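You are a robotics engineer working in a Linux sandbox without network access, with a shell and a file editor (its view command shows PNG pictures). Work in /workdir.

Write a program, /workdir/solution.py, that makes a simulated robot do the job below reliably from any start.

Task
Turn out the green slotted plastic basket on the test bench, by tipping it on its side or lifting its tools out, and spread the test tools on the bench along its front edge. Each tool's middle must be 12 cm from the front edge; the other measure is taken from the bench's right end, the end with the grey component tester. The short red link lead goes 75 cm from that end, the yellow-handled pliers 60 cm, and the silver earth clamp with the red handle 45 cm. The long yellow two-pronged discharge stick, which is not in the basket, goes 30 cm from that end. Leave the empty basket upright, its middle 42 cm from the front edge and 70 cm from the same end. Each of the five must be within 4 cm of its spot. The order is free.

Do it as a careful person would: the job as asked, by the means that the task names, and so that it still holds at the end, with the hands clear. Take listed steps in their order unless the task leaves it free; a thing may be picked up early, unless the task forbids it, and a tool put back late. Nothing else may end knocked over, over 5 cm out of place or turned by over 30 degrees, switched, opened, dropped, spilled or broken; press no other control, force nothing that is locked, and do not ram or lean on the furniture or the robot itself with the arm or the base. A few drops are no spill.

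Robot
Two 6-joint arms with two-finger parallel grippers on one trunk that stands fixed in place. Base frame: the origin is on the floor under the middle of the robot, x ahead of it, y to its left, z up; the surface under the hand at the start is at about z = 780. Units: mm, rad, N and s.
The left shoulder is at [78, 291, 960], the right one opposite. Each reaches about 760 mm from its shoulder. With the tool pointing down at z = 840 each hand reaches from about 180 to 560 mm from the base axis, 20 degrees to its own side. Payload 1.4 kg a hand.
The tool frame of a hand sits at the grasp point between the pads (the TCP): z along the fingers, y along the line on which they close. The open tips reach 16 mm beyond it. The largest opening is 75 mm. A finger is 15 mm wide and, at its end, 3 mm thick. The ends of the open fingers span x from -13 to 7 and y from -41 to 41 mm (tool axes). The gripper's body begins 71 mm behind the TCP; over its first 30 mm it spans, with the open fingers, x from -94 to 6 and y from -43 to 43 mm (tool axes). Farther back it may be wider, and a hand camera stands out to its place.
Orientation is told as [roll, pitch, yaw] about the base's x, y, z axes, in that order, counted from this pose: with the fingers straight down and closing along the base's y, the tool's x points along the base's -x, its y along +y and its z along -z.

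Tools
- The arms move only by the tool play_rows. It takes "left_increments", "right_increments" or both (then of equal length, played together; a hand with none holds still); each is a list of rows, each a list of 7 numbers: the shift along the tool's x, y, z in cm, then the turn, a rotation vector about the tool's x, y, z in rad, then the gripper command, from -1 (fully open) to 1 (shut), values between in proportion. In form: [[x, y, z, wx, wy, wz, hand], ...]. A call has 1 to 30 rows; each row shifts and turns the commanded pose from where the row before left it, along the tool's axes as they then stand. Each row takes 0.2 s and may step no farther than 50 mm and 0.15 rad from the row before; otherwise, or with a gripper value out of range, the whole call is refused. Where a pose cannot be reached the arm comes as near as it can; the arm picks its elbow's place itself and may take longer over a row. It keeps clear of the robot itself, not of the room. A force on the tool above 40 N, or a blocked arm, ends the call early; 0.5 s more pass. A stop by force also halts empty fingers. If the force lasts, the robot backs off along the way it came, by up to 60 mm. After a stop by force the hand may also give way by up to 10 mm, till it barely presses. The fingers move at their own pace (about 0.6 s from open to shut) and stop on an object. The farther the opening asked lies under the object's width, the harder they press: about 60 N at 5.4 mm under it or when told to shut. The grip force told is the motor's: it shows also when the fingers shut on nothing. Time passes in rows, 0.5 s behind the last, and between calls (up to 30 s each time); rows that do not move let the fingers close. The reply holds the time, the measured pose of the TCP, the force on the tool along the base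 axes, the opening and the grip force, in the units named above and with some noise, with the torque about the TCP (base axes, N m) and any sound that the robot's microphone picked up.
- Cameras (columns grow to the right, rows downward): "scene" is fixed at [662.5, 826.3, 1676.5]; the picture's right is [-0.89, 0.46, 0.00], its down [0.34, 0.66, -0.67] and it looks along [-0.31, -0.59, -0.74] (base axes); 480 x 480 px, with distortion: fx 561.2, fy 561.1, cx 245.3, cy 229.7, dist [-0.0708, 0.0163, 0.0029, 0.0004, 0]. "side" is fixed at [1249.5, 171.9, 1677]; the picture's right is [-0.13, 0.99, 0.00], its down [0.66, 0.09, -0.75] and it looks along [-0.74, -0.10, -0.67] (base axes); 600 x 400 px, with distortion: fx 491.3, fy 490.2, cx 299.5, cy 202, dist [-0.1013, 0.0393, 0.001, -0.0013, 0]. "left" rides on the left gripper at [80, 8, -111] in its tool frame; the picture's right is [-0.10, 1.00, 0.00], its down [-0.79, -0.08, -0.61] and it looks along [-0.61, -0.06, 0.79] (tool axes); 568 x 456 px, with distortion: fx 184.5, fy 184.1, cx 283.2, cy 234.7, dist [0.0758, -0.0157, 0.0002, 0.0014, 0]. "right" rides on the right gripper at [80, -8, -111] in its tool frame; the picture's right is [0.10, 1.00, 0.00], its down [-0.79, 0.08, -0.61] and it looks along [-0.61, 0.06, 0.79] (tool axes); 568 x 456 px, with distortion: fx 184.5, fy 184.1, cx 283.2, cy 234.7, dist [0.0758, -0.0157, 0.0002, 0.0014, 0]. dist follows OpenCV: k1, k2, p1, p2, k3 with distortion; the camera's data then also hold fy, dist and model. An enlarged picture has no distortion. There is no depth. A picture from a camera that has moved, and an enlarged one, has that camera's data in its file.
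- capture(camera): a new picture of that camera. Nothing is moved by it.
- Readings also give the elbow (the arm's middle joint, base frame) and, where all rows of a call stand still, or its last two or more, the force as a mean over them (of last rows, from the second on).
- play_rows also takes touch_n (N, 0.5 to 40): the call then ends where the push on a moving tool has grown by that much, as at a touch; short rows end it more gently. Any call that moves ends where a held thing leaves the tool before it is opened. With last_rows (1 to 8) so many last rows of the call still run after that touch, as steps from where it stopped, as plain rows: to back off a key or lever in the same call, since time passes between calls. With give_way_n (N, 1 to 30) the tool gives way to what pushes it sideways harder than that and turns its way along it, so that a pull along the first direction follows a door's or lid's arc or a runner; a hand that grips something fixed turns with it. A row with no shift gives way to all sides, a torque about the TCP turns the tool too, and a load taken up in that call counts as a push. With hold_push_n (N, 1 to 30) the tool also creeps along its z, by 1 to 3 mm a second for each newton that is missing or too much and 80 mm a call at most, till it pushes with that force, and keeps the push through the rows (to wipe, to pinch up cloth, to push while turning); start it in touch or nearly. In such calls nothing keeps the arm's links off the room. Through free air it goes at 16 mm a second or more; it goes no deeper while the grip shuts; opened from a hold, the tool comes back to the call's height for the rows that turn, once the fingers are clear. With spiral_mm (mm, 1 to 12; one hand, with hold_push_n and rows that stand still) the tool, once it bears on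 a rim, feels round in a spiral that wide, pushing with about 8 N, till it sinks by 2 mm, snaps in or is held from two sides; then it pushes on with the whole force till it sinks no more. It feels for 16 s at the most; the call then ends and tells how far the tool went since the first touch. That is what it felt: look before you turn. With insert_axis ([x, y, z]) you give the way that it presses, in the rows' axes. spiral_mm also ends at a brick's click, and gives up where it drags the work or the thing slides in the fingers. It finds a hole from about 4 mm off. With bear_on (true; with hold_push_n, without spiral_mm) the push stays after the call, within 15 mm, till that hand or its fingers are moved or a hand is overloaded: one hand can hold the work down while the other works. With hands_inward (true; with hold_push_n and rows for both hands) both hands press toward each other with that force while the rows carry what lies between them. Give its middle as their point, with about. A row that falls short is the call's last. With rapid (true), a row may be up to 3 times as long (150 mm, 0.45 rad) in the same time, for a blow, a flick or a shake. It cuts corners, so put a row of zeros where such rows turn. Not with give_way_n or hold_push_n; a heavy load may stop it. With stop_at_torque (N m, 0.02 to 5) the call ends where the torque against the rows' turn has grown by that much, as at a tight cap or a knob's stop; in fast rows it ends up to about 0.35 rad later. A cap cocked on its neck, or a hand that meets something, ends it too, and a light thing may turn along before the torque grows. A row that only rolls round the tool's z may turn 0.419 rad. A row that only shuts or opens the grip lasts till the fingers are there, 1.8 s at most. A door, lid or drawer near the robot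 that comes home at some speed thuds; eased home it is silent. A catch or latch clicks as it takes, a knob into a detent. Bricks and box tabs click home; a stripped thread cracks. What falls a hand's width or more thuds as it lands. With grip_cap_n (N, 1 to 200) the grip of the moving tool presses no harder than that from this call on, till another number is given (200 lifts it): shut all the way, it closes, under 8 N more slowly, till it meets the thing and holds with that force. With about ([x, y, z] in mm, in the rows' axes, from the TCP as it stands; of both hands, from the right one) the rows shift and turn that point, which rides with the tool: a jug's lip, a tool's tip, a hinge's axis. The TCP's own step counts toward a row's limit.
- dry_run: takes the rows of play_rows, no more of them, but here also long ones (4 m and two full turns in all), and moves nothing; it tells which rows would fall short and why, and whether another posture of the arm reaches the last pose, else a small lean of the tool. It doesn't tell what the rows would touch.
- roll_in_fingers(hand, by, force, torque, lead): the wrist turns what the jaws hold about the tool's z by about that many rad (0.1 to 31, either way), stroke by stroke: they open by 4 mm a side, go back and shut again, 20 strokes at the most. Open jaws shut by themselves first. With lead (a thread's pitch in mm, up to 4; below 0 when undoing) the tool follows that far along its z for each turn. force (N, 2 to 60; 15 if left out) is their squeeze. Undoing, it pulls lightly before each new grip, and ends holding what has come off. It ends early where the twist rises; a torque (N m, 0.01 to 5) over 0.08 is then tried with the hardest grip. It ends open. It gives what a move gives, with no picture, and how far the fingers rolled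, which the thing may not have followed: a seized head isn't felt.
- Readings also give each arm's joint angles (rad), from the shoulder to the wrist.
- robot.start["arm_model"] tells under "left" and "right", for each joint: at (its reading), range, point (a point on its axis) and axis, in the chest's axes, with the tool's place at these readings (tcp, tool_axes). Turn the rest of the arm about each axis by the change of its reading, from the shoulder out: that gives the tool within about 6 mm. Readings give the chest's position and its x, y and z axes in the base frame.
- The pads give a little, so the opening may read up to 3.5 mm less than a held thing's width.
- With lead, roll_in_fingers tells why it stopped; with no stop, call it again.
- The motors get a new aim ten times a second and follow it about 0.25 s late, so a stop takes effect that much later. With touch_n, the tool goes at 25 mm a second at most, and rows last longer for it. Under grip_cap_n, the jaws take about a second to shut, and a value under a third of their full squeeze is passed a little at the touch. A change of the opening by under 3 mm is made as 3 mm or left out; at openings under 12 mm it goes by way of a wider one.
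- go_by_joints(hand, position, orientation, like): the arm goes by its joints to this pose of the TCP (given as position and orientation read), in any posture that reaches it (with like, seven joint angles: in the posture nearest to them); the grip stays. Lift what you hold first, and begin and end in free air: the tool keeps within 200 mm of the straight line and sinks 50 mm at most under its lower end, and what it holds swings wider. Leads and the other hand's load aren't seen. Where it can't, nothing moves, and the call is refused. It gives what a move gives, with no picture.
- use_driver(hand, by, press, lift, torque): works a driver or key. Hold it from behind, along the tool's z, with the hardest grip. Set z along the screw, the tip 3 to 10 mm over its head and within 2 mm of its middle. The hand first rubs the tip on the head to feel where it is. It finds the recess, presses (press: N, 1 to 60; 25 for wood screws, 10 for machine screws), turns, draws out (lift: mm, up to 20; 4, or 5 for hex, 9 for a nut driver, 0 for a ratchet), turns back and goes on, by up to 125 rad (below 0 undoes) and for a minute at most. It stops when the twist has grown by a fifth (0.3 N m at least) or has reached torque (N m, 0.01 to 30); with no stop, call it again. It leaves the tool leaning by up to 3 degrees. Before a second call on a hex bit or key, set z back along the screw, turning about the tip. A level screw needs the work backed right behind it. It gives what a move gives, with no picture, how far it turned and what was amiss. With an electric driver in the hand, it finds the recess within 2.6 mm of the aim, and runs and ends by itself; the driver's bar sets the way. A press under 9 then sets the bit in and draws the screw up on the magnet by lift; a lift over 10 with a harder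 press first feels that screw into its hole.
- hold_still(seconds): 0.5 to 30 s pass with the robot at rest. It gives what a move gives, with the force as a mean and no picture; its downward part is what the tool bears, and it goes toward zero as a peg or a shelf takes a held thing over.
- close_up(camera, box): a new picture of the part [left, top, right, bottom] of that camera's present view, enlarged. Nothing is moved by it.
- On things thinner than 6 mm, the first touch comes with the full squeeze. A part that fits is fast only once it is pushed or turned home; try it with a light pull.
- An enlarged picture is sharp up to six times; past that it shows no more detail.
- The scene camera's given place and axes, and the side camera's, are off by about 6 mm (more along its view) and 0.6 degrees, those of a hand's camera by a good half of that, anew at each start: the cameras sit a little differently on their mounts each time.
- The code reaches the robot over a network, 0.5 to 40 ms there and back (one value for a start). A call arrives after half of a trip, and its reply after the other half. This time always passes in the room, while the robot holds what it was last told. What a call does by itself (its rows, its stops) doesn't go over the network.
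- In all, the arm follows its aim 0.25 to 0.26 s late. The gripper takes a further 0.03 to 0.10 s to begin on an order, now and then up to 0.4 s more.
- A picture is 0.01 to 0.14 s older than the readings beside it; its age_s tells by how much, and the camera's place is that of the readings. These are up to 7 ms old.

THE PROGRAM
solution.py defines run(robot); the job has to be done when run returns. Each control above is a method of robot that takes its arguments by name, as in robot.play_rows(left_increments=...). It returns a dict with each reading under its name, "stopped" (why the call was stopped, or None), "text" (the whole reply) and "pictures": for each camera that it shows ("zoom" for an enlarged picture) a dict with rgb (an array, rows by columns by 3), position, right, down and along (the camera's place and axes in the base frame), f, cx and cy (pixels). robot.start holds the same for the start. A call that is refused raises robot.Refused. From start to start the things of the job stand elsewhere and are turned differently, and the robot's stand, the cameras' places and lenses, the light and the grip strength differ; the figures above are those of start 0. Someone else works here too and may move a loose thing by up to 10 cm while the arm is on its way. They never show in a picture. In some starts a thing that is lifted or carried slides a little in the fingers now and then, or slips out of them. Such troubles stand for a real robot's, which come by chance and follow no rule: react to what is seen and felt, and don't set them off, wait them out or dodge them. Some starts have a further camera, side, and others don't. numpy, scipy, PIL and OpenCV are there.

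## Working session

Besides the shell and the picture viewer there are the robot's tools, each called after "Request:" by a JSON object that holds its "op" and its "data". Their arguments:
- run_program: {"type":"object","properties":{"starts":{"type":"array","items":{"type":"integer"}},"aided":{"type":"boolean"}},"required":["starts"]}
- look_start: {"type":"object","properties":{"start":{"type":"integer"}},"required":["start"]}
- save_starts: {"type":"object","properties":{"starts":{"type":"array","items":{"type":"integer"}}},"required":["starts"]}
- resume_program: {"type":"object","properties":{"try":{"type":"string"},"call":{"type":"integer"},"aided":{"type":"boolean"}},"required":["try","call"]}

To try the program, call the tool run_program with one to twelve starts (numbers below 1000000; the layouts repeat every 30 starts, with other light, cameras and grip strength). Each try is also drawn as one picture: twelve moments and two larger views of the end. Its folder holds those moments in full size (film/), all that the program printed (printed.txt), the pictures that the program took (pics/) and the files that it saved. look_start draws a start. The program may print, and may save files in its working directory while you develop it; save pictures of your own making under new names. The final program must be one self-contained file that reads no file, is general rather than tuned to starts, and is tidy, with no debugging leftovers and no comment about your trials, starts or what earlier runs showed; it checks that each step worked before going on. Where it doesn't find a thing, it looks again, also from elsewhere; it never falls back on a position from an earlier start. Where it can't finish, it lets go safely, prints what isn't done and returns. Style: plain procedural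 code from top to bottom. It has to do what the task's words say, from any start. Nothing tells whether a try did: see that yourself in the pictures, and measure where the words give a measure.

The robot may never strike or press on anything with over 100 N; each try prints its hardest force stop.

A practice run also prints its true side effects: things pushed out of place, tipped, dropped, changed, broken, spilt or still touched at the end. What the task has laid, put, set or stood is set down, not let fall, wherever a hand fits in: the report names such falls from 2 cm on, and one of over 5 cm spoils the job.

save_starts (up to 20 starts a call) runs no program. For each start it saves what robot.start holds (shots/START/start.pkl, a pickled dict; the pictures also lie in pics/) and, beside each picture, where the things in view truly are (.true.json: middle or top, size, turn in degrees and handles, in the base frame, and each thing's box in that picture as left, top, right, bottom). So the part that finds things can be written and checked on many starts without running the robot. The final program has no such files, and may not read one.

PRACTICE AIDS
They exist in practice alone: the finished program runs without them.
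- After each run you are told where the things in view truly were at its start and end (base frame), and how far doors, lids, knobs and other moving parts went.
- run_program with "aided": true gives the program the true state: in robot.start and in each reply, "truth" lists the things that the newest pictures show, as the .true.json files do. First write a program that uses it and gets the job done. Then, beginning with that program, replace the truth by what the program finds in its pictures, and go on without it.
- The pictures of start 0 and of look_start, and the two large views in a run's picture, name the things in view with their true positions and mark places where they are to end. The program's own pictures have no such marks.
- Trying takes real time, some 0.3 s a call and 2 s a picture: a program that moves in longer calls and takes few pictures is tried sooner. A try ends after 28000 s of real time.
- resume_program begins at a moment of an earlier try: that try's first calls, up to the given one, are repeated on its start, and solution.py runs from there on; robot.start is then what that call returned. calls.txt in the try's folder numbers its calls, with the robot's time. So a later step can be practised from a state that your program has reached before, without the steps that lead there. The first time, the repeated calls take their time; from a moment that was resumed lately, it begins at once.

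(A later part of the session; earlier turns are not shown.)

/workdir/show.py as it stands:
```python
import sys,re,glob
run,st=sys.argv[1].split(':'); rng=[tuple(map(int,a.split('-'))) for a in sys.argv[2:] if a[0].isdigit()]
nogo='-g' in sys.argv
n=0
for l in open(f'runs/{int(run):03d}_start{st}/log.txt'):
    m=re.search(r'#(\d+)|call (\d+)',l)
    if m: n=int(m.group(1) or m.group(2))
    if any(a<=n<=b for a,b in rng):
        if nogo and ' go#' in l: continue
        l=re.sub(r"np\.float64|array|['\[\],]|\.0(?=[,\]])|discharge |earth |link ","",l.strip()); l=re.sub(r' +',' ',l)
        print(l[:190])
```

Request:
{"op": "run_program", "data": {"starts": [39,77,34,46,40,36,32,35], "aided": true}}

```text
start 39: the program ran to its end; ended at 269 s after 162 calls; force stops 0; side effects: none; picture: runs/014_start39/film.png
truly, at the start (base frame, mm): link lead middle [503.0, 220.0, 814.0], turned -2.0 degrees; test bench front strip top [330.0, 10.0, 780.0], turned -90.0 degrees; pliers middle [512.0, 218.0, 791.0], turned -90.0 degrees; earth clamp middle [460.0, 219.0, 794.0], turned -90.0 degrees; discharge stick middle [445.0, -107.0, 792.0], turned -138.0 degrees; mesh basket middle [500.0, 219.0, 810.0], turned -90.0 degrees; test bench top [620.0, -50.0, 780.0], turned -90.0 degrees; earth clamp jaw middle [460.0, 219.0, 809.0], turned to -0.0 degrees (shut 0.0, open 17.0); fuse middle [585.0, -81.0, 787.0], turned -98.0 degrees; fuse middle [590.0, -1.0, 787.0], turned -80.0 degrees; relay middle [600.0, -181.0, 791.0], turned -90.0 degrees; terminal block middle [290.0, 600.0, 792.0], turned -65.0 degrees; bridge rectifier middle [660.0, -121.0, 790.0], turned -80.0 degrees
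truly, at the end (base frame, mm): link lead middle [322.0, 206.0, 788.0], turned -2.0 degrees; test bench front strip top [330.0, 10.0, 780.0], turned -90.0 degrees; pliers middle [323.0, 58.0, 788.0], turned 172.0 degrees; earth clamp middle [326.0, -98.0, 791.0], turned 179.0 degrees; discharge stick middle [316.0, -247.0, 792.0], turned -177.0 degrees; mesh basket middle [618.0, 159.0, 810.0], turned -92.0 degrees; test bench top [620.0, -50.0, 780.0], turned -90.0 degrees; terminal block middle [290.0, 600.0, 792.0], turned -65.0 degrees; test probe middle [305.0, 774.0, 787.0], turned -85.0 degrees; test probe middle [365.0, 774.0, 787.0], turned -85.0 degrees; scope probe middle [468.0, 694.0, 787.0], turned -82.0 degrees
truly, parts that move: earth clamp jaw turns from 0 (shut) to 17 (open) degrees: -0 at the start, -0 to -0 on the way, -0 at the end
Done: the discharge stick lies 1 mm from its spot.
Done: the link lead lies 3 mm from its spot.
Done: the earth clamp lies 4 mm from its spot.
Done: the pliers lies 4 mm from its spot.
Done: the basket lies 5 mm from its spot.

start 77: the program ran to its end; ended at 328 s after 186 calls; force stops 0; side effects: none; picture: runs/014_start77/film.png
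truly, at the start (base frame, mm): link lead middle [453.0, 271.0, 814.0], turned -2.0 degrees; test bench front strip top [280.0, 60.0, 780.0], turned -90.0 degrees; pliers middle [462.0, 269.0, 791.0], turned -90.0 degrees; earth clamp middle [410.0, 270.0, 794.0], turned -90.0 degrees; discharge stick middle [445.0, 38.0, 792.0], turned -82.0 degrees; mesh basket middle [450.0, 270.0, 810.0], turned -90.0 degrees; test bench top [570.0, 0.0, 780.0], turned -90.0 degrees; earth clamp jaw middle [410.0, 270.0, 809.0], turned to -0.0 degrees (shut 0.0, open 17.0); fuse middle [535.0, -30.0, 787.0], turned -98.0 degrees; fuse middle [540.0, 50.0, 787.0], turned -80.0 degrees; relay middle [550.0, -130.0, 791.0], turned -90.0 degrees; bridge rectifier middle [610.0, -70.0, 790.0], turned -80.0 degrees; transistor module middle [620.0, 30.0, 794.0], turned -90.0 degrees
truly, at the end (base frame, mm): link lead middle [269.0, 256.0, 788.0], turned -120.0 degrees; test bench front strip top [280.0, 60.0, 780.0], turned -90.0 degrees; pliers middle [275.0, 105.0, 788.0], turned 161.0 degrees; earth clamp middle [274.0, -46.0, 791.0], turned -178.0 degrees; discharge stick middle [276.0, -201.0, 792.0], turned 47.0 degrees; mesh basket middle [574.0, 210.0, 810.0], turned -88.0 degrees; test bench top [570.0, 0.0, 780.0], turned -90.0 degrees; terminal block middle [240.0, 650.0, 792.0], turned -65.0 degrees; test probe middle [255.0, 824.0, 787.0], turned -85.0 degrees; test probe middle [315.0, 824.0, 787.0], turned -85.0 degrees; scope probe middle [418.0, 744.0, 787.0], turned -82.0 degrees
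truly, parts that move: earth clamp jaw turns from 0 (shut) to 17 (open) degrees: -0 at the start, -0 to -0 on the way, -0 at the end; component tester test button slides from 0 (shut) to 4 (open) mm: -0 at the start, -0 to -0 on the way, -0 at the end
   !! call 26 stopped in row 6 (left hand): the held thing left the tool; the commanded pose is now the measured one ['stopped in row 6 (left hand): the held thing left t
  deliver#27 discharge stick FAILED
Done: the discharge stick lies 10 mm from its spot.
Done: the link lead lies 5 mm from its spot.
Done: the earth clamp lies 3 mm from its spot.
Done: the pliers lies 4 mm from its spot.
Done: the basket lies 9 mm from its spot.

start 34: the program ran to its end; ended at 286 s after 163 calls; force stops 0; side effects: none; picture: runs/014_start34/film.png
truly, at the start (base frame, mm): link lead middle [503.0, 225.0, 814.0], turned -2.0 degrees; test bench front strip top [330.0, 10.0, 780.0], turned -90.0 degrees; pliers middle [512.0, 223.0, 791.0], turned -90.0 degrees; earth clamp middle [460.0, 224.0, 794.0], turned -90.0 degrees; discharge stick middle [496.0, -85.0, 792.0], turned -73.0 degrees; mesh basket middle [500.0, 224.0, 810.0], turned -90.0 degrees; test bench top [620.0, -50.0, 780.0], turned -90.0 degrees; earth clamp jaw middle [460.0, 224.0, 809.0], turned to -0.0 degrees (shut 0.0, open 17.0); fuse middle [585.0, -76.0, 787.0], turned -98.0 degrees; fuse middle [590.0, 4.0, 787.0], turned -80.0 degrees; terminal block middle [290.0, 600.0, 792.0], turned -65.0 degrees; relay middle [600.0, -176.0, 791.0], turned -90.0 degrees; bridge rectifier middle [660.0, -116.0, 790.0], turned -80.0 degrees; transistor module middle [670.0, -16.0, 794.0], turned -90.0 degrees
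truly, at the end (base frame, mm): link lead middle [325.0, 215.0, 788.0], turned 0.0 degrees; test bench front strip top [330.0, 10.0, 780.0], turned -90.0 degrees; pliers middle [327.0, 69.0, 788.0], turned 173.0 degrees; earth clamp middle [329.0, -86.0, 791.0], turned 180.0 degrees; discharge stick middle [330.0, -242.0, 792.0], turned 2.0 degrees; mesh basket middle [628.0, 168.0, 810.0], turned -91.0 degrees; test bench top [620.0, -50.0, 780.0], turned -90.0 degrees; terminal block middle [290.0, 600.0, 792.0], turned -65.0 degrees; test probe middle [305.0, 774.0, 787.0], turned -85.0 degrees; test probe middle [365.0, 774.0, 787.0], turned -85.0 degrees; scope probe middle [468.0, 694.0, 787.0], turned -82.0 degrees
truly, parts that move: earth clamp jaw turns from 0 (shut) to 17 (open) degrees: -0 at the start, -0 to -0 on the way, -0 at the end
Done: the discharge stick lies 2 mm from its spot.
Done: the link lead lies 1 mm from its spot.
Done: the earth clamp lies 11 mm from its spot.
Done: the pliers lies 9 mm from its spot.
Done: the basket lies 10 mm from its spot.

start 46: the program ran to its end; ended at 354 s after 172 calls; force stops 0; side effects: none; picture: runs/014_start46/film.png
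truly, at the start (base frame, mm): link lead middle [416.0, 101.0, 814.0], turned -2.0 degrees; test bench front strip top [280.0, 10.0, 780.0], turned -90.0 degrees; pliers middle [425.0, 99.0, 791.0], turned -90.0 degrees; earth clamp middle [373.0, 100.0, 794.0], turned -90.0 degrees; discharge stick middle [607.0, 9.0, 792.0], turned 24.0 degrees; mesh basket middle [413.0, 100.0, 810.0], turned -90.0 degrees; test bench top [570.0, -50.0, 780.0], turned -90.0 degrees; earth clamp jaw middle [373.0, 100.0, 809.0], turned to -0.0 degrees (shut 0.0, open 17.0); fuse middle [503.0, -120.0, 787.0], turned -80.0 degrees; fuse middle [498.0, -200.0, 787.0], turned -98.0 degrees; transistor module middle [583.0, -140.0, 794.0], turned -90.0 degrees; relay middle [513.0, -300.0, 791.0], turned -90.0 degrees; bridge rectifier middle [573.0, -240.0, 790.0], turned -80.0 degrees; terminal block middle [240.0, 600.0, 792.0], turned -65.0 degrees
truly, at the end (base frame, mm): link lead middle [269.0, 199.0, 788.0], turned -136.0 degrees; test bench front strip top [280.0, 10.0, 780.0], turned -90.0 degrees; pliers middle [268.0, 51.0, 788.0], turned -83.0 degrees; earth clamp middle [264.0, -96.0, 791.0], turned 13.0 degrees; discharge stick middle [261.0, -251.0, 792.0], turned 89.0 degrees; mesh basket middle [573.0, 148.0, 810.0], turned -77.0 degrees; test bench top [570.0, -50.0, 780.0], turned -90.0 degrees; terminal block middle [240.0, 600.0, 792.0], turned -65.0 degrees; test probe middle [255.0, 774.0, 787.0], turned -85.0 degrees; test probe middle [315.0, 774.0, 787.0], turned -85.0 degrees; scope probe middle [418.0, 694.0, 787.0], turned -82.0 degrees
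truly, parts that move: earth clamp jaw turns from 0 (shut) to 17 (open) degrees: -0 at the start, -0 to 0.1 on the way, -0 at the end
SEARCH pliers True
SEARCH pliers True
Done: the discharge stick lies 10 mm from its spot.
Done: the link lead lies 3 mm from its spot.
Done: the earth clamp lies 6 mm from its spot.
Done: the pliers lies 5 mm from its spot.
Done: the basket lies 5 mm from its spot.

start 40: the program ran to its end; ended at 285 s after 170 calls; force stops 0; side effects: none; picture: runs/014_start40/film.png
truly, at the start (base frame, mm): link lead middle [524.0, 151.0, 814.0], turned -2.0 degrees; test bench front strip top [380.0, 60.0, 780.0], turned -90.0 degrees; pliers middle [533.0, 149.0, 791.0], turned -90.0 degrees; earth clamp middle [481.0, 150.0, 794.0], turned -90.0 degrees; discharge stick middle [535.0, -131.0, 792.0], turned -73.0 degrees; mesh basket middle [521.0, 150.0, 810.0], turned -90.0 degrees; test bench top [670.0, 0.0, 780.0], turned -90.0 degrees; earth clamp jaw middle [481.0, 150.0, 809.0], turned to -0.0 degrees (shut 0.0, open 17.0); fuse middle [611.0, -70.0, 787.0], turned -80.0 degrees; fuse middle [606.0, -150.0, 787.0], turned -98.0 degrees
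truly, at the end (base frame, mm): link lead middle [378.0, 257.0, 788.0], turned 14.0 degrees; test bench front strip top [380.0, 60.0, 780.0], turned -90.0 degrees; pliers middle [379.0, 113.0, 788.0], turned 39.0 degrees; earth clamp middle [381.0, -37.0, 791.0], turned 180.0 degrees; discharge stick middle [377.0, -192.0, 792.0], turned -2.0 degrees; mesh basket middle [683.0, 205.0, 810.0], turned -60.0 degrees; test bench top [670.0, 0.0, 780.0], turned -90.0 degrees; terminal block middle [340.0, 650.0, 792.0], turned -65.0 degrees; test probe middle [355.0, 824.0, 787.0], turned -85.0 degrees; test probe middle [415.0, 824.0, 787.0], turned -85.0 degrees
truly, parts that move: earth clamp jaw turns from 0 (shut) to 17 (open) degrees: -0 at the start, -0 to -0 on the way, -0 at the end
   !! call 161 None ["left hand out of reach, approached as far as the arm can: row 1 (row 1: the arm can't take that pose from this posture; short by 0.0 mm and 0.052 ra
Done: the discharge stick lies 5 mm from its spot.
Done: the link lead lies 3 mm from its spot.
Done: the earth clamp lies 13 mm from its spot.
Done: the pliers lies 11 mm from its spot.
Done: the basket lies 9 mm from its spot.

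start 36: the program ran to its end; ended at 282 s after 164 calls; force stops 0; side effects: none; picture: runs/014_start36/film.png
truly, at the start (base frame, mm): link lead middle [553.0, 233.0, 814.0], turned -2.0 degrees; test bench front strip top [380.0, 10.0, 780.0], turned -90.0 degrees; pliers middle [562.0, 231.0, 791.0], turned -90.0 degrees; earth clamp middle [510.0, 232.0, 794.0], turned -90.0 degrees; discharge stick middle [554.0, -193.0, 792.0], turned -78.0 degrees; mesh basket middle [550.0, 232.0, 810.0], turned -90.0 degrees; test bench top [670.0, -50.0, 780.0], turned -90.0 degrees; earth clamp jaw middle [510.0, 232.0, 809.0], turned to -0.0 degrees (shut 0.0, open 17.0); fuse middle [635.0, -68.0, 787.0], turned -98.0 degrees; terminal block middle [340.0, 600.0, 792.0], turned -65.0 degrees; fuse middle [640.0, 12.0, 787.0], turned -80.0 degrees
truly, at the end (base frame, mm): link lead middle [375.0, 207.0, 788.0], turned 2.0 degrees; test bench front strip top [380.0, 10.0, 780.0], turned -90.0 degrees; pliers middle [380.0, 56.0, 788.0], turned 177.0 degrees; earth clamp middle [378.0, -96.0, 791.0], turned -177.0 degrees; discharge stick middle [378.0, -243.0, 792.0], turned 1.0 degrees; mesh basket middle [683.0, 167.0, 810.0], turned -58.0 degrees; test bench top [670.0, -50.0, 780.0], turned -90.0 degrees; terminal block middle [340.0, 600.0, 792.0], turned -65.0 degrees; test probe middle [355.0, 774.0, 787.0], turned -85.0 degrees; test probe middle [415.0, 774.0, 787.0], turned -85.0 degrees
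truly, parts that move: earth clamp jaw turns from 0 (shut) to 17 (open) degrees: -0 at the start, -0 to -0 on the way, -0 at the end
Done: the discharge stick lies 5 mm from its spot.
Done: the link lead lies 1 mm from its spot.
Done: the earth clamp lies 5 mm from its spot.
Done: the pliers lies 7 mm from its spot.
Done: the basket lies 16 mm from its spot.

start 32: the program ran to its end; ended at 284 s after 165 calls; force stops 1, the hardest at 40 N; side effects: none; picture: runs/014_start32/film.png
truly, at the start (base frame, mm): link lead middle [503.0, 221.0, 814.0], turned -2.0 degrees; test bench front strip top [330.0, 10.0, 780.0], turned -90.0 degrees; pliers middle [512.0, 219.0, 791.0], turned -90.0 degrees; earth clamp middle [460.0, 220.0, 794.0], turned -90.0 degrees; discharge stick middle [479.0, 12.0, 792.0], turned -60.0 degrees; mesh basket middle [500.0, 220.0, 810.0], turned -90.0 degrees; test bench top [620.0, -50.0, 780.0], turned -90.0 degrees; earth clamp jaw middle [460.0, 220.0, 809.0], turned to -0.0 degrees (shut 0.0, open 17.0); fuse middle [585.0, -80.0, 787.0], turned -98.0 degrees; fuse middle [590.0, 0.0, 787.0], turned -80.0 degrees; relay middle [600.0, -180.0, 791.0], turned -90.0 degrees; terminal block middle [290.0, 600.0, 792.0], turned -65.0 degrees; bridge rectifier middle [660.0, -120.0, 790.0], turned -80.0 degrees; transistor module middle [670.0, -20.0, 794.0], turned -90.0 degrees
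truly, at the end (base frame, mm): link lead middle [322.0, 209.0, 788.0], turned -5.0 degrees; test bench front strip top [330.0, 10.0, 780.0], turned -90.0 degrees; pliers middle [324.0, 64.0, 788.0], turned 168.0 degrees; earth clamp middle [329.0, -94.0, 791.0], turned 176.0 degrees; discharge stick middle [339.0, -247.0, 792.0], turned 4.0 degrees; mesh basket middle [617.0, 162.0, 810.0], turned -95.0 degrees; test bench top [620.0, -50.0, 780.0], turned -90.0 degrees; terminal block middle [290.0, 600.0, 792.0], turned -65.0 degrees; test probe middle [305.0, 774.0, 787.0], turned -85.0 degrees; test probe middle [365.0, 774.0, 787.0], turned -85.0 degrees; scope probe middle [468.0, 694.0, 787.0], turned -82.0 degrees
truly, parts that move: earth clamp jaw turns from 0 (shut) to 17 (open) degrees: -0 at the start, -0 to -0 on the way, -0 at the end
   !! call 64 stopped in row 1 (left hand): the force on the tool passed its limit at 40 N (the readings are from after the stop); the commanded pose is now the measured 
Done: the discharge stick lies 8 mm from its spot.
Done: the link lead lies 1 mm from its spot.
Done: the earth clamp lies 8 mm from its spot.
Done: the pliers lies 4 mm from its spot.
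Done: the basket lies 11 mm from its spot.

start 35: the program ran to its end; ended at 308 s after 174 calls; force stops 0; side effects: none; picture: runs/014_start35/film.png
truly, at the start (base frame, mm): link lead middle [453.0, 129.0, 814.0], turned -2.0 degrees; test bench front strip top [280.0, 60.0, 780.0], turned -90.0 degrees; pliers middle [462.0, 127.0, 791.0], turned -90.0 degrees; earth clamp middle [410.0, 128.0, 794.0], turned -90.0 degrees; discharge stick middle [417.0, -213.0, 792.0], turned -93.0 degrees; mesh basket middle [450.0, 128.0, 810.0], turned -90.0 degrees; test bench top [570.0, 0.0, 780.0], turned -90.0 degrees; earth clamp jaw middle [410.0, 128.0, 809.0], turned to -0.0 degrees (shut 0.0, open 17.0); fuse middle [540.0, -92.0, 787.0], turned -80.0 degrees; fuse middle [535.0, -172.0, 787.0], turned -98.0 degrees; relay middle [550.0, -272.0, 791.0], turned -90.0 degrees; transistor module middle [620.0, -112.0, 794.0], turned -90.0 degrees; bridge rectifier middle [610.0, -212.0, 790.0], turned -80.0 degrees
truly, at the end (base frame, mm): link lead middle [269.0, 247.0, 788.0], turned -121.0 degrees; test bench front strip top [280.0, 60.0, 780.0], turned -90.0 degrees; pliers middle [275.0, 99.0, 788.0], turned -5.0 degrees; earth clamp middle [261.0, -42.0, 791.0], turned 1.0 degrees; discharge stick middle [278.0, -198.0, 792.0], turned 41.0 degrees; mesh basket middle [574.0, 203.0, 810.0], turned 89.0 degrees; test bench top [570.0, 0.0, 780.0], turned -90.0 degrees; terminal block middle [240.0, 650.0, 792.0], turned -65.0 degrees; test probe middle [254.0, 824.0, 787.0], turned -85.0 degrees; test probe middle [314.0, 824.0, 787.0], turned -85.0 degrees; scope probe middle [418.0, 745.0, 787.0], turned -82.0 degrees
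truly, parts that move: earth clamp jaw turns from 0 (shut) to 17 (open) degrees: -0 at the start, -0 to -0 on the way, -0 at the end; component tester test button slides from 0 (shut) to 4 (open) mm: -0 at the start, -0 to -0 on the way, -0 at the end
Done: the discharge stick lies 5 mm from its spot.
Done: the link lead lies 8 mm from its spot.
Done: the earth clamp lies 9 mm from its spot.
Done: the pliers lies 7 mm from its spot.
Done: the basket lies 6 mm from its spot.
```

```bash
cd /workdir; python3 show.py 14:32 44-68 | cut -c1-150; echo; python3 show.py 14:40 140-166 | cut -c1-190
```

```text
go#44 left (497 220 901 | 2 -2 0) lag -2.7 1.6 2.4 F -7.6 2 -2 open 54.0
go#45 left (502 218 881 | 2 -0 1) lag -0. 1.5 4.6 F -12.6 2.7 -1.7 open 54.0
find#46 lead near ((499 218 814 | 2 11 0) 0.67 0) true (503 221 814 -2 15)
go#47 left (497 218 861 | 2 1 1) lag -1.7 2.1 -1.8 F 4.7 -0.4 0.7 open 36.0
go#48 left (500 217 856 | 3 0 1) lag -1. 1.4 -2.3 F 8.3 -1.7 1.1 open 36.0
go#49 left (499 217 853 | 2 0 1) lag -0.6 1.1 -3. F 4.9 -1 0.3 open 54.0
go#50 left (498 217 840 | 2 0 1) lag -1.7 0.1 -4.2 F 0 0.4 0.7 open 54.0
go#51 left (500 218 837 | 3 -0 1) lag -0.4 -0.2 1.4 F -1.6 0.9 1.5 open 54.0
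go#52 left (501 218 834 | 2 -1 1) lag 0.5 -0.3 3.3 F -0.8 -0.1 0.3 open 54.0
go#53 left (500 218 826 | 3 -1 1) lag -0.7 0.2 0.5 F 5.2 -0.6 1.5 open 54.0
lower#53 to 827 touched False (500 218 826 | 3 -1 1)
go#54 left (500 218 826 | 2 -1 1) lag -0.6 -0.1 0.5 F 5.8 -0.2 0.1 open 15.3
take#54 lead OK opening 15.3 at (500 218 826 | 2 -1 1) wanted (499 218 827 | 2 0 1)
way z 899 897 895 892 890 888 885 883 881 878 866 824 0.3s
go#55 left (496 220 899 | 3 -1 1) lag -0.4 0.6 -7.8 F 0.2 0.5 -3.5 open 15.3
go#56 left (316 209 834 | -0 -11 0) lag -0.4 1.3 2.3 F 1.2 0.8 -0.5 open 15.3
go#57 left (316 208 812 | 0 -12 0) lag -0.1 1.2 2.2 F -0.8 1.5 1.7 open 15.3
go#58 left (317 207 807 | 0 -12 0) lag 0.4 0.2 2. F 0.2 0 1.9 open 15.3
go#59 left (316 207 802 | -0 -12 0) lag -0.4 0.3 1.6 F 1.7 0.2 0.9 open 15.3
go#60 left (317 207 799 | -0 -12 0) lag 0.4 0.1 3.9 F -0.6 1.6 3.6 open 15.3
go#61 left (317 207 799 | -0 -12 0) lag 0.5 -0.1 8.5 F -0.5 1.4 6.5 open 15.3
go#62 left (317 207 798 | 0 -12 0) lag 0.9 -0.1 12.7 F -3.1 2 11.9 open 15.3
go#63 left (317 206 798 | -0 -12 0) lag 1. -0.2 5.5 F 0.1 0.8 5.4 open 15.3
lower#63 to 769 touched True (317 206 798 | -0 -12 0)
!! call 64 stopped in row 1 (left hand): the force on the tool passed its limit at 40 N (the readings are from after the stop); the commanded pose is 
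go#64 left (318 209 797 | -0 -12 1) lag 0. 0. 0. F 3.4 0.3 0.6 open 32.3
deliver#64 lead OK
go#65 left (310 210 917 | -0 -11 1) lag -1.2 1.8 -3.1 F 0.3 1.2 -3.2 open 38.3
go#66 left (131 561 988 | 74 0 1) lag 0.6 1. -2.5 F -0.5 -2.8 -1.2 open 75.0
find#67 basket full ((494 223 780 | -89 0 0) (0. 0. 0.)) true (500 220 810 -90 0)
find#67 stick full ((332 -245 791 | 3 0 0) 0.78 0) true (339 -247 792 4 0)
find#68 stick zoom ((331 -246 791 | 4 0 0) 0.9 0) true (339 -247 792 4 0)
find#68 lead full ((313 210 788 | 354 0 0) 0.47 0) true (322 209 788 -5 0)

find#140 basket near ((523 143 780 | -89 0 0) ( 0.02 0.05 -3.03)) true (521 149 810 -90 0)
plan basket (left grasp (518 241 827 | 1 -26 0) open np.int64(42) cost 3.3 total 4.1 thing (678 202 780 | 300 0 0) release (626 285 827 | 390 -26 0)) 1.0s
go#141 left (484 240 894 | 1 -29 -2) lag 0.6 -2.9 0.8 F 0.8 -0.2 2.7 open 41.6
go#142 left (492 242 878 | 1 -29 -1) lag -1. -2.5 2.6 F -2.6 1.2 0.9 open 41.6
go#143 left (497 242 863 | 1 -28 -1) lag -3. -2.4 -0.1 F -5.1 -0.6 1.6 open 41.6
go#144 left (505 242 856 | 1 -29 -1) lag -2.5 -2.5 0.4 F -4.2 0 1.5 open 41.6
go#145 left (506 241 856 | 1 -29 -2) lag -1.7 -2.8 2.1 F -2.7 -0.2 2.5 open 41.6
go#146 left (510 242 840 | 1 -29 -2) lag -3. -2.1 0.1 F -8.5 1 -0.4 open 41.6
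go#147 left (516 241 833 | 1 -28 -2) lag -3. -2. -0.5 F -7.5 1.1 0.1 open 41.6
go#148 left (517 241 832 | 1 -28 -2) lag -2.3 -2.8 1.2 F -8.3 0.9 1.2 open 41.6
go#149 left (519 242 831 | 1 -29 -2) lag -0.4 -1.9 3.2 F -0.1 -1.3 1.6 open 41.6
lower#149 to 830 touched False (519 242 831 | 1 -29 -2)
go#150 left (521 241 832 | 1 -29 -2) lag 1.5 -2.3 4. F -3.1 0 0.5 open 2.3
take#150 basket OK opening 2.3 at (521 241 832 | 1 -29 -2) wanted (518 241 830 | 1 -29 -2)
way z 857 857 857 857 857 857 857 857 857 857 0.3s
go#151 left (516 242 849 | 1 -28 -1) lag -2.2 0.8 -11. F 3.4 0 -2.3 open 2.3
go#152 left (624 285 860 | 32 -29 -4) lag -2.6 -0.2 -0.6 F -14.4 0.4 -1.8 open 2.3
go#153 left (636 284 859 | 31 -28 -2) lag 6.9 -1.1 13.1 F -15.3 1.2 -1.4 open 2.3
go#154 left (628 285 843 | 30 -26 -1) lag -0.7 -0.2 2. F 2.5 0.1 0.1 open 2.3
go#155 left (633 284 838 | 31 -27 -1) lag 4.3 -1.1 1.8 F 7.4 0 1.7 open 2.3
go#156 left (636 284 834 | 31 -27 -2) lag 7.2 -1.5 3.4 F 4 0.8 0.5 open 2.3
go#157 left (639 283 833 | 31 -28 -2) lag 9.8 -2.2 7.3 F 9 -0.3 2.4 open 2.3
go#158 left (642 285 832 | 32 -29 -2) lag 13.2 -0.7 11. F 8.2 -1.3 3 open 2.3
go#159 left (642 285 832 | 32 -29 -2) lag 12.7 -0.3 15.7 F 10.6 -1.3 5 open 2.3
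go#160 left (641 284 832 | 32 -29 -2) lag 12.3 -1.3 7.2 F 8.6 -0.3 0.4 open 2.3
lower#160 to 802 touched True (641 284 832 | 32 -29 -2)
!! call 161 None "left hand out of reach approached as far as the arm can: row 1 (row 1: the arm cant take that pose from this posture; short by 0.0 mm and 0.052 rad)"
go#162 left (615 285 808 | 30 -26 -0) lag -13.9 0. -17.1 F 15 -0.7 0.6 open 26.3
go#162 left (615 285 808 | 30 -26 -0) lag -13.9 0. -17.1 F 15 -0.7 0.6 open 26.3
deliver#162 basket OK
go#163 left (611 285 906 | 33 -31 -5) lag -14.2 2. -14.3 F 6.5 0.1 -0.8 open 26.3
go#164 left (116 560 984 | 74 0 0) lag -13.9 0.5 -6.4 F 0.8 0.9 -0.7 open 74.9
find#165 basket full ((687 201 780 | -61 0 0) (0. 0. 0.)) true (683 205 810 -60 0)
find#165 stick full ((370 -193 791 | -3 0 0) 0.79 0) true (377 -192 792 -2 0)
find#166 stick zoom ((373 -193 791 | -2 0 0) 0.91 0) true (377 -192 792 -2 0)
find#166 lead full ((380 251 788 | 14 0 0) 0.76 0) true (378 257 788 14 0)
```

```bash
cd /workdir && python3 show.py 14:46 75-150 -g | grep -i "pliers\|survey" | cut -c1-170
```

```text
take#83 pliers OK opening 13.5 at (412 121 801 | -88 -10 1) wanted (412 120 795 | 272 -10 1)
deliver#94 pliers OK
find#99 pliers full ((272 126 788 | 112 0 0) 0.2 0.32) true (268 51 788 -83 1)
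find#99 pliers full ((272 126 788 | 112 0 0) 0.2 0.32) true (268 51 788 -83 1)
survey #99 t=176 basket stick lead clutter 239 {stick: 10 lead: 3 clamp: 9999 pliers: 4 basket: 160}
find#101 pliers near ((267 42 788 | 277 0 0) 0.78 0.08) true (268 51 788 -83 1)
SEARCH pliers True
find#136 pliers full ((272 126 788 | 112 0 0) 0.23 0.32) true (268 51 788 -83 1)
find#136 pliers full ((272 126 788 | 112 0 0) 0.23 0.32) true (268 51 788 -83 1)
survey #137 t=258 basket stick lead clamp clutter 233 {stick: 10 lead: 3 clamp: 6 pliers: 5 basket: 160}
find#139 pliers near ((268 42 788 | 277 0 0) 0.79 0.08) true (268 51 788 -83 1)
SEARCH pliers True
```

```bash
cd /workdir && ls && wc -l src/*.py && cat build.py && cat src/a_head.py src/c_motion.py
```

```text
bench.pkl
bench.py
build.py
colstat.py
dev_tail.py
devlib.py
e1.py
e2.py
e3.py
e4.py
e5.py
e6.py
ed.py
exp2.py
exp_tail.py
kin.py
logview.py
pics
prog.py
prog_old.py
res.py
runs
shots
show.py
solution.py
src
start0
t1.py
t10.py
t11.py
t12.py
t13.py
t14.py
t15.py
t16.py
t17.py
t18.py
t19.py
t2.py
t20.py
t21.py
t22.py
t23.py
t24.py
t25.py
t26.py
t3.py
t4.py
t5.py
t6.py
t7.py
t8.py
t9.py
tools_common.py
v
vis0.py
  164 src/a_head.py
  310 src/b_vision.py
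  136 src/c_motion.py
  190 src/d_look.py
  128 src/e_plan.py
  184 src/f_steps.py
 1112 total
import sys,glob
s=''.join(open(f).read() for f in sorted(glob.glob('src/*.py')))
open('prog.py','w').write(s)
if len(sys.argv)>1: s+='\nVERBOSE=%s\nNO_SIDE=%s\n'%(sys.argv[1]=='v','noside' in sys.argv)+open('dev_tail.py').read()
open('solution.py','w').write(s)
"""Lift the test tools out of the green basket, lay them along the bench's front edge, and move the basket back.

Lengths are in mm, angles in rad. A pose is [x, y, z, yaw, pitch, roll] in the base frame. A hand's own axes are
x toward the fingers' broad back, y along the closing line and z up from the grasp point toward the wrist.
"""
import itertools
import re

import cv2
import numpy as np
from scipy.optimize import least_squares
from scipy.spatial import cKDTree
from scipy.spatial.transform import Rotation

BENCH_Z = 780.0
RIM_Z = BENCH_Z + 60
STICK, LEAD, CLAMP, PLIERS, BASKET = "discharge stick", "link lead", "earth clamp", "pliers", "basket"
TOOLS = [STICK, LEAD, PLIERS, CLAMP]

# Where each middle belongs: from the front edge, from the right end.
SPOTS = {STICK: (120, 300), LEAD: (120, 750), CLAMP: (120, 450), PLIERS: (120, 600), BASKET: (420, 700)}

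# Each tool as coloured bars about its middle: colour, one end, other end, half width, half height.
# The first bar is the one by which it is searched.
BARS = {
    STICK: [("yellow", (-98, 0, 0), (28, 0, 0), 12, 11), ("steel", (29, 0, 0), (66, 0, 0), 10.5, 10),
            ("copper", (68, 4, 0), (101, 11, 0), 2, 2), ("copper", (68, -4, 0), (101, -11, 0), 2, 2)],
    LEAD: [("red", (-60, 0, 0), (-17, 0, 0), 7.2, 7.2), ("yellow", (-17, 0, 0), (13, 0, 0), 8.5, 8.5),
           ("copper", (17, 0, 0), (40, 0, 0), 6, 6), ("copper", (40, 0, -4), (62, 0, -4), 8.5, 2)],
    CLAMP: [("red", (14, 0, 19), (75, 0, 30), 13, 4), ("steel", (-75, 0, 5), (12, 0, 19), 11.5, 2),
            ("steel", (-75, 0, -9), (-10, 0, -9), 12, 2), ("hidden", (-8, 0, -9), (75, 0, -9), 12, 2)],
    PLIERS: [("yellow", (-84, 28, 0), (-25, 28, 0), 7, 8), ("yellow", (-84, -12, 0), (-25, -12, 0), 7, 8),
             ("yellow", (-25, 28, 0), (15, 22.5, 0), 7, 8), ("yellow", (-25, -12, 0), (15, -6.5, 0), 7, 8),
             ("steel", (17, 21, 0), (34, 14, 0), 4.5, 4), ("steel", (17, -5, 0), (34, 2, 0), 4.5, 4),
             ("steel", (34, 8, 0), (72, 8, 0), 12, 5.5), ("steel", (72, 8, 0), (86, 8, 0), 8.5, 4)],
}
RIVET, SPREADS = (43, 8), (0, 0.08, 0.16, 0.24, 0.32)
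REST_HEIGHT = {STICK: 12, LEAD: 8.5, CLAMP: 11, PLIERS: 8, BASKET: 0}
COLOUR_WEIGHT = {"red": 1.0, "yellow": 1.0, "copper": 0.6, "steel": 0.5}
COLOURS = list(COLOUR_WEIGHT)
BASKET_CORNERS = np.array([(sx * x, sy * y, z) for x, y, z in ((101.5, 71.5, 60), (101.5, 71.5, 56), (100, 70, 0))
                           for sx in (-1, 1) for sy in (-1, 1)])

# A finger's wedge: height above its tip, thickness there, and how far its back reaches there.
FINGER = np.array([(0, 3, 10), (20, 7, 31), (40, 13, 53), (52, 18, 72), (62, 23, 105), (100, 23, 105)], float)
TIP = 16.0
OPEN = 75.0
TOOL_AXES = np.array([-1.0, 1.0, -1.0])
NO_POINTS = np.zeros((0, 3))

# Ways to take each thing: the point between the pads, the hand's turn from the thing's length, width, cost.
GRIPS = {
    STICK: [((x, 0, -4), 0, 25, ((x + 10) / 28) ** 2) for x in (-85, -60, -35, -10, 15, 45)],
    LEAD: [((x, 0, -2), 0, 18, abs(x) / 10) for x in (-25, 0, 25)],
    CLAMP: [((-12, 0, -3), 0, 27, 0), ((28, 0, 16), 0, 27, 1), ((45, 0, 19), 0, 27, 3)],
    PLIERS: [((0, 8, 0), 0, 49, 0), ((-28, 28, 0), 0, 14, 0), ((-28, -12, 0), 0, 14, 0)],
    BASKET: [((x, y, 40), np.pi / 2, 6, abs(y) / 30) for x in (-98, 98) for y in (-40, 0, 40)]
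    + [((x, y, 40), 0, 6, 0.5 + abs(x) / 30) for x in (-50, 0, 50) for y in (-68, 68)],
}

HANDS = ["left", "right"]
SHOULDER = {"left": np.array([60.0, 300, 960]), "right": np.array([60.0, -300, 960])}
PARKED = {"left": np.array([130.0, 560, 990, 1.3, 0, 0]), "right": np.array([130.0, -560, 990, -1.3, 0, 0])}
UPPER_ARM, FOREARM, WRIST, WRIST_RANGE = 264.0, 252.0, (44, 0, 167), 2.03
ROBOT_PLATE = np.array([(165, y, z) for y in range(-440, 441, 8) for z in (790, 820, 850)], float)
LOOK_Z = BENCH_Z + 140
ALLOWED, GOOD_ENOUGH = 40, 15
TRIES = 8


# ---------------------------------------------------------------- geometry

def axes(pose):
    """Rotation matrix of a pose, or of each of an array of poses."""
    angles = np.asarray(pose, float)[..., 3:]
    return Rotation.from_euler("ZYX", angles.reshape(-1, 3)).as_matrix().reshape(angles.shape[:-1] + (3, 3))


def to_base(pose, points):
    return np.asarray(points, float) @ axes(pose).swapaxes(-1, -2) + pose[..., None, :3]


def to_local(pose, points):
    return (points - pose[..., None, :3]) @ axes(pose)


def wrap(angle, period=2 * np.pi):
    return (angle + period / 2) % period - period / 2


def at_height(pose, z):
    return np.r_[pose[:2], z, pose[3:]]


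def flat(pose):
    return np.r_[pose[:4], 0, 0]


def backed_off(pose, distance):
    """The pose moved along its own z."""
    return np.r_[to_base(pose, [(0, 0, distance)])[0], pose[3:]]


def leaned(pose, turn):
    """The pose turned about its own point by a rotation vector in the base frame."""
    yaw, pitch, roll = Rotation.from_matrix(Rotation.from_rotvec(turn).as_matrix() @ axes(pose)).as_euler("ZYX")
    return np.r_[pose[:3], pose[3] + wrap(yaw - pose[3]), pitch, roll]


def moved_along(pose, before, after):
    """Where a pose gets to when it rides on a thing that shifts and turns from before to after."""
    place = to_base(flat(after), to_local(flat(before), pose[None, :3]))[0]
    return np.r_[place, pose[3] + wrap(after[3] - before[3]), pose[4:]]


def apart(a, b):
    """Distance along the bench between two poses."""
    return np.hypot(a[0] - b[0], a[1] - b[1])


def spread_out(points, spread):
    """Where points of the pliers get to when their handles open by an angle about the rivet."""
    points = np.array(points, float)
    points[..., 1] += np.sign(points[..., 1] - RIVET[1]) * np.maximum(RIVET[0] - points[..., 0], 0) * spread / 2
    return points


def body_points(name):
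    """Points on a thing's surface, about its middle. The basket's floor lies sunk, to count only in plan view."""
    if name == BASKET:
        ring = [(x, y) for x in np.linspace(-98, 98, 50) for y in (-68, 68)]
        ring += [(x, y) for y in np.linspace(-68, 68, 35) for x in (-98, 98)]
        floor = [(x, y, -15) for x in range(-80, 81, 20) for y in range(-50, 51, 20)]
        return np.array([(x, y, z) for x, y in ring for z in (30, 60)] + floor)
    points = []
    for _, a, b, width, height in BARS[name]:
        line = np.linspace(a, b, int(abs(b[0] - a[0]) / 4) + 2)
        points += [line + (0, y * width, z * height) for y, z in ((-1, 0), (1, 0), (0, -1), (-0.7, 1), (0.7, 1))]
    return np.vstack(points)


def surface(job, name):
    """Points on a thing as it lies, in the base frame."""
    return to_base(job["things"][name], spread_out(body_points(name), job["spread"][name]))


def settled(name, pose, beneath, floor):
    """A tool's pose with the height and slope at which it rests on the floor and on the points beneath it."""
    spine = np.vstack([np.linspace(a, b, 12) - (0, 0, height) for _, a, b, _, height in BARS[name]])
    ground = np.full(len(spine), floor)
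    if len(beneath):
        gaps = np.linalg.norm(to_base(flat(pose), spine)[:, None, :2] - beneath[:, :2], axis=-1)
        ground = np.where(gaps < 5, beneath[:, 2], floor).max(axis=1)
    slopes = np.linspace(-0.7, 0.7, 57)
    heights = (ground - spine[:, 2] + np.outer(np.sin(slopes), spine[:, 0])).max(axis=1)
    return np.r_[pose[:2], heights.min(), pose[3], slopes[heights.argmin()], pose[5]]


def in_basket(basket, pose, margin=0):
    if basket is None:
        return False
    x, y, _ = to_local(basket, pose[None, :3])[0]
    return abs(x) < 100 + margin and abs(y) < 70 + margin



# ---------------------------------------------------------------- moving the arms

def bearing(hand, poses):
    """Direction from the shoulder to the wrist, for each pose."""
    wrist = to_base(poses, [WRIST])[..., 0, :] - SHOULDER[hand]
    return np.arctan2(wrist[..., 1], wrist[..., 0])


def in_reach(hand, poses, spare_twist=0.0):
    """Whether the arm can take each pose with some room left in every joint."""
    wrist = to_base(poses, [WRIST])[..., 0, :] - SHOULDER[hand]
    heading, up = bearing(hand, poses), axes(poses)[..., 2]
    lean = np.arctan2(-up[..., 0] * np.cos(heading) - up[..., 1] * np.sin(heading), up[..., 2])
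    out = np.hypot(wrist[..., 0], wrist[..., 1]) - 20 - 74 * np.sin(lean)
    high = wrist[..., 2] + 74 * np.cos(lean)
    span = np.hypot(out, high)
    bend = np.arccos(np.clip((span ** 2 + FOREARM ** 2 - UPPER_ARM ** 2) / (2 * span * FOREARM), -1, 1))
    return ((np.arctan2(high, out) - bend - lean < 0.14) & (span < 505) & (out > 110)
            & (np.abs(wrap(poses[..., 3] - heading)) < WRIST_RANGE - spare_twist))


def reachable(hand, pose, ahead=0.0):
    """The nearest pose that the arm can take: the wrist turned back, the fingers leaning outward (about a point
    so far ahead of them), and at last the whole hand drawn in."""
    heading = bearing(hand, pose)
    outward = np.array([np.cos(heading), np.sin(heading), 0])
    for step in np.arange(0, 1.5, 0.04):
        lean = min(step, 0.64)
        result = leaned(pose, lean * np.cross(outward, (0, 0, 1)))
        result[:3] -= outward * (ahead * np.tan(lean) + 250 * (step - lean))
        for _ in range(3):
            twist = wrap(result[3] - bearing(hand, result))
            result[3] -= twist - np.clip(twist, 0.03 - WRIST_RANGE, WRIST_RANGE - 0.03)
        if in_reach(hand, result):
            return result
    return pose


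def arc(hand, start, end, step):
    """Poses from start to end on a way that swings round the shoulder, with the wrist turning within its range."""
    ends = []
    for pose in (start, end):
        x, y = pose[:2] - SHOULDER[hand][:2]
        heading = np.arctan2(y, x)
        ends.append(np.r_[np.hypot(x, y), heading, pose[2], heading + wrap(pose[3] - heading), pose[4:]])
    count = max(1.1 * np.linalg.norm(end[:3] - start[:3]) / step, abs(ends[1][3] - ends[0][3]) * 330 / step)
    poses = np.linspace(*ends, int(count) + 2)
    poses[:, :2] = SHOULDER[hand][:2] + poses[:, :1] * np.c_[np.cos(poses[:, 1]), np.sin(poses[:, 1])]
    return poses


def where(job, hand):
    return np.r_[job["reading"][hand + "_position"], job["reading"][hand + "_orientation"][::-1]]


def opening_of(job, hand):
    return job["reading"][hand + "_opening"]


def go(job, hand, poses, opening=None, pace=45):
    """Lead a hand through poses, at most pace mm a row, skipping any beyond reach. Returns False if it is stopped."""
    if opening is not None:
        job["grip"][hand] = float(np.clip(1 - 2 * opening / OPEN, -1, 1))
    aim, rows, bound_for = job["aim"][hand], [], []
    for number, pose in enumerate(poses):
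        change = np.r_[pose[:3] - aim[:3], wrap(pose[3:] - aim[3:])]
        count = int(max(np.linalg.norm(change[:3]) / pace, np.abs(change[3:]).sum() / 0.145)) + 1
        for _ in range(count):
            after = aim + change / count
            turn = Rotation.from_matrix(axes(aim).T @ axes(after)).as_rotvec()
            shift = to_local(aim, after[None, :3])[0] / 10
            rows.append([*(shift * TOOL_AXES).tolist(), *(turn * TOOL_AXES).tolist(), job["grip"][hand]])
            bound_for.append(number)
            aim = after
    for first in range(0, len(rows), 30):
        reply = job["reading"] = job["robot"].play_rows(**{hand + "_increments": rows[first:first + 30]})
        short = re.search(r"out of reach.*?row (\d+)", reply["text"])
        if reply["stopped"] or short:
            # Either ends the call, and the next rows count from where the hand has got to.
            job["aim"][hand] = where(job, hand)
            return not reply["stopped"] and go(job, hand, poses[bound_for[first + int(short[1]) - 1] + 1:], pace=pace)
    job["aim"][hand] = aim
    return True


def set_opening(job, hand, opening):
    go(job, hand, [job["aim"][hand]] * 4, opening)


def fly(job, hand, target):
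    """Take an empty hand to a pose high over the bench: up first, then across with the fingers opening."""
    start = job["aim"][hand]
    if start[2] < LOOK_Z - 15:
        clear = backed_off(start, np.clip(BENCH_Z + 55 - start[2], 0, 35))
        go(job, hand, [reachable(hand, clear), reachable(hand, at_height(clear, LOOK_Z))], pace=25)
    way = [reachable(hand, pose) for pose in arc(hand, job["aim"][hand], target, 42)[1:]]
    return go(job, hand, way + way[-1:], OPEN)


def park(job):
    for hand in HANDS:
        if apart(job["aim"][hand], PARKED[hand]) > 10:
            fly(job, hand, PARKED[hand])
        lag = job["aim"][hand] - where(job, hand)
        if np.linalg.norm(lag[:3]) > 10 or np.linalg.norm(wrap(lag[3:])) > 0.03:
            job["aim"][hand] = where(job, hand)


def resistance(job, hand):
    """How much holds a hand up: the millimetres that it stays over its aim plus the newtons that it feels."""
    return where(job, hand)[2] - job["aim"][hand][2] + job["reading"][hand + "_force"][2]


def steer(job, hand, target, opening=None):
    """Go on to a nearby pose, making up for the lag that the readings show. Returns False if something blocks it."""
    lag = job["aim"][hand] - where(job, hand)
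    lag = np.r_[np.clip(lag[:3], -12, 12), np.clip(wrap(lag[3:]), -0.04, 0.04)]
    return go(job, hand, [target + lag], opening, pace=15) and resistance(job, hand) < 26


def lower(job, hand, z):
    """Sink in small steps until the hand stops following or is read at the height z. Returns whether it touched."""
    for _ in range(60):
        before = where(job, hand)[2]
        if before < z + 1:
            break
        step = np.clip(before - z, 3, 5)
        if not go(job, hand, [job["aim"][hand] - (0, 0, step, 0, 0, 0)]):
            return True
        now = where(job, hand)[2]
        if before - now < 0.5 * step and resistance(job, hand) > 19:
            go(job, hand, [at_height(job["aim"][hand], 0.6 * now + 0.4 * job["aim"][hand][2])])
            return True
    return False
```

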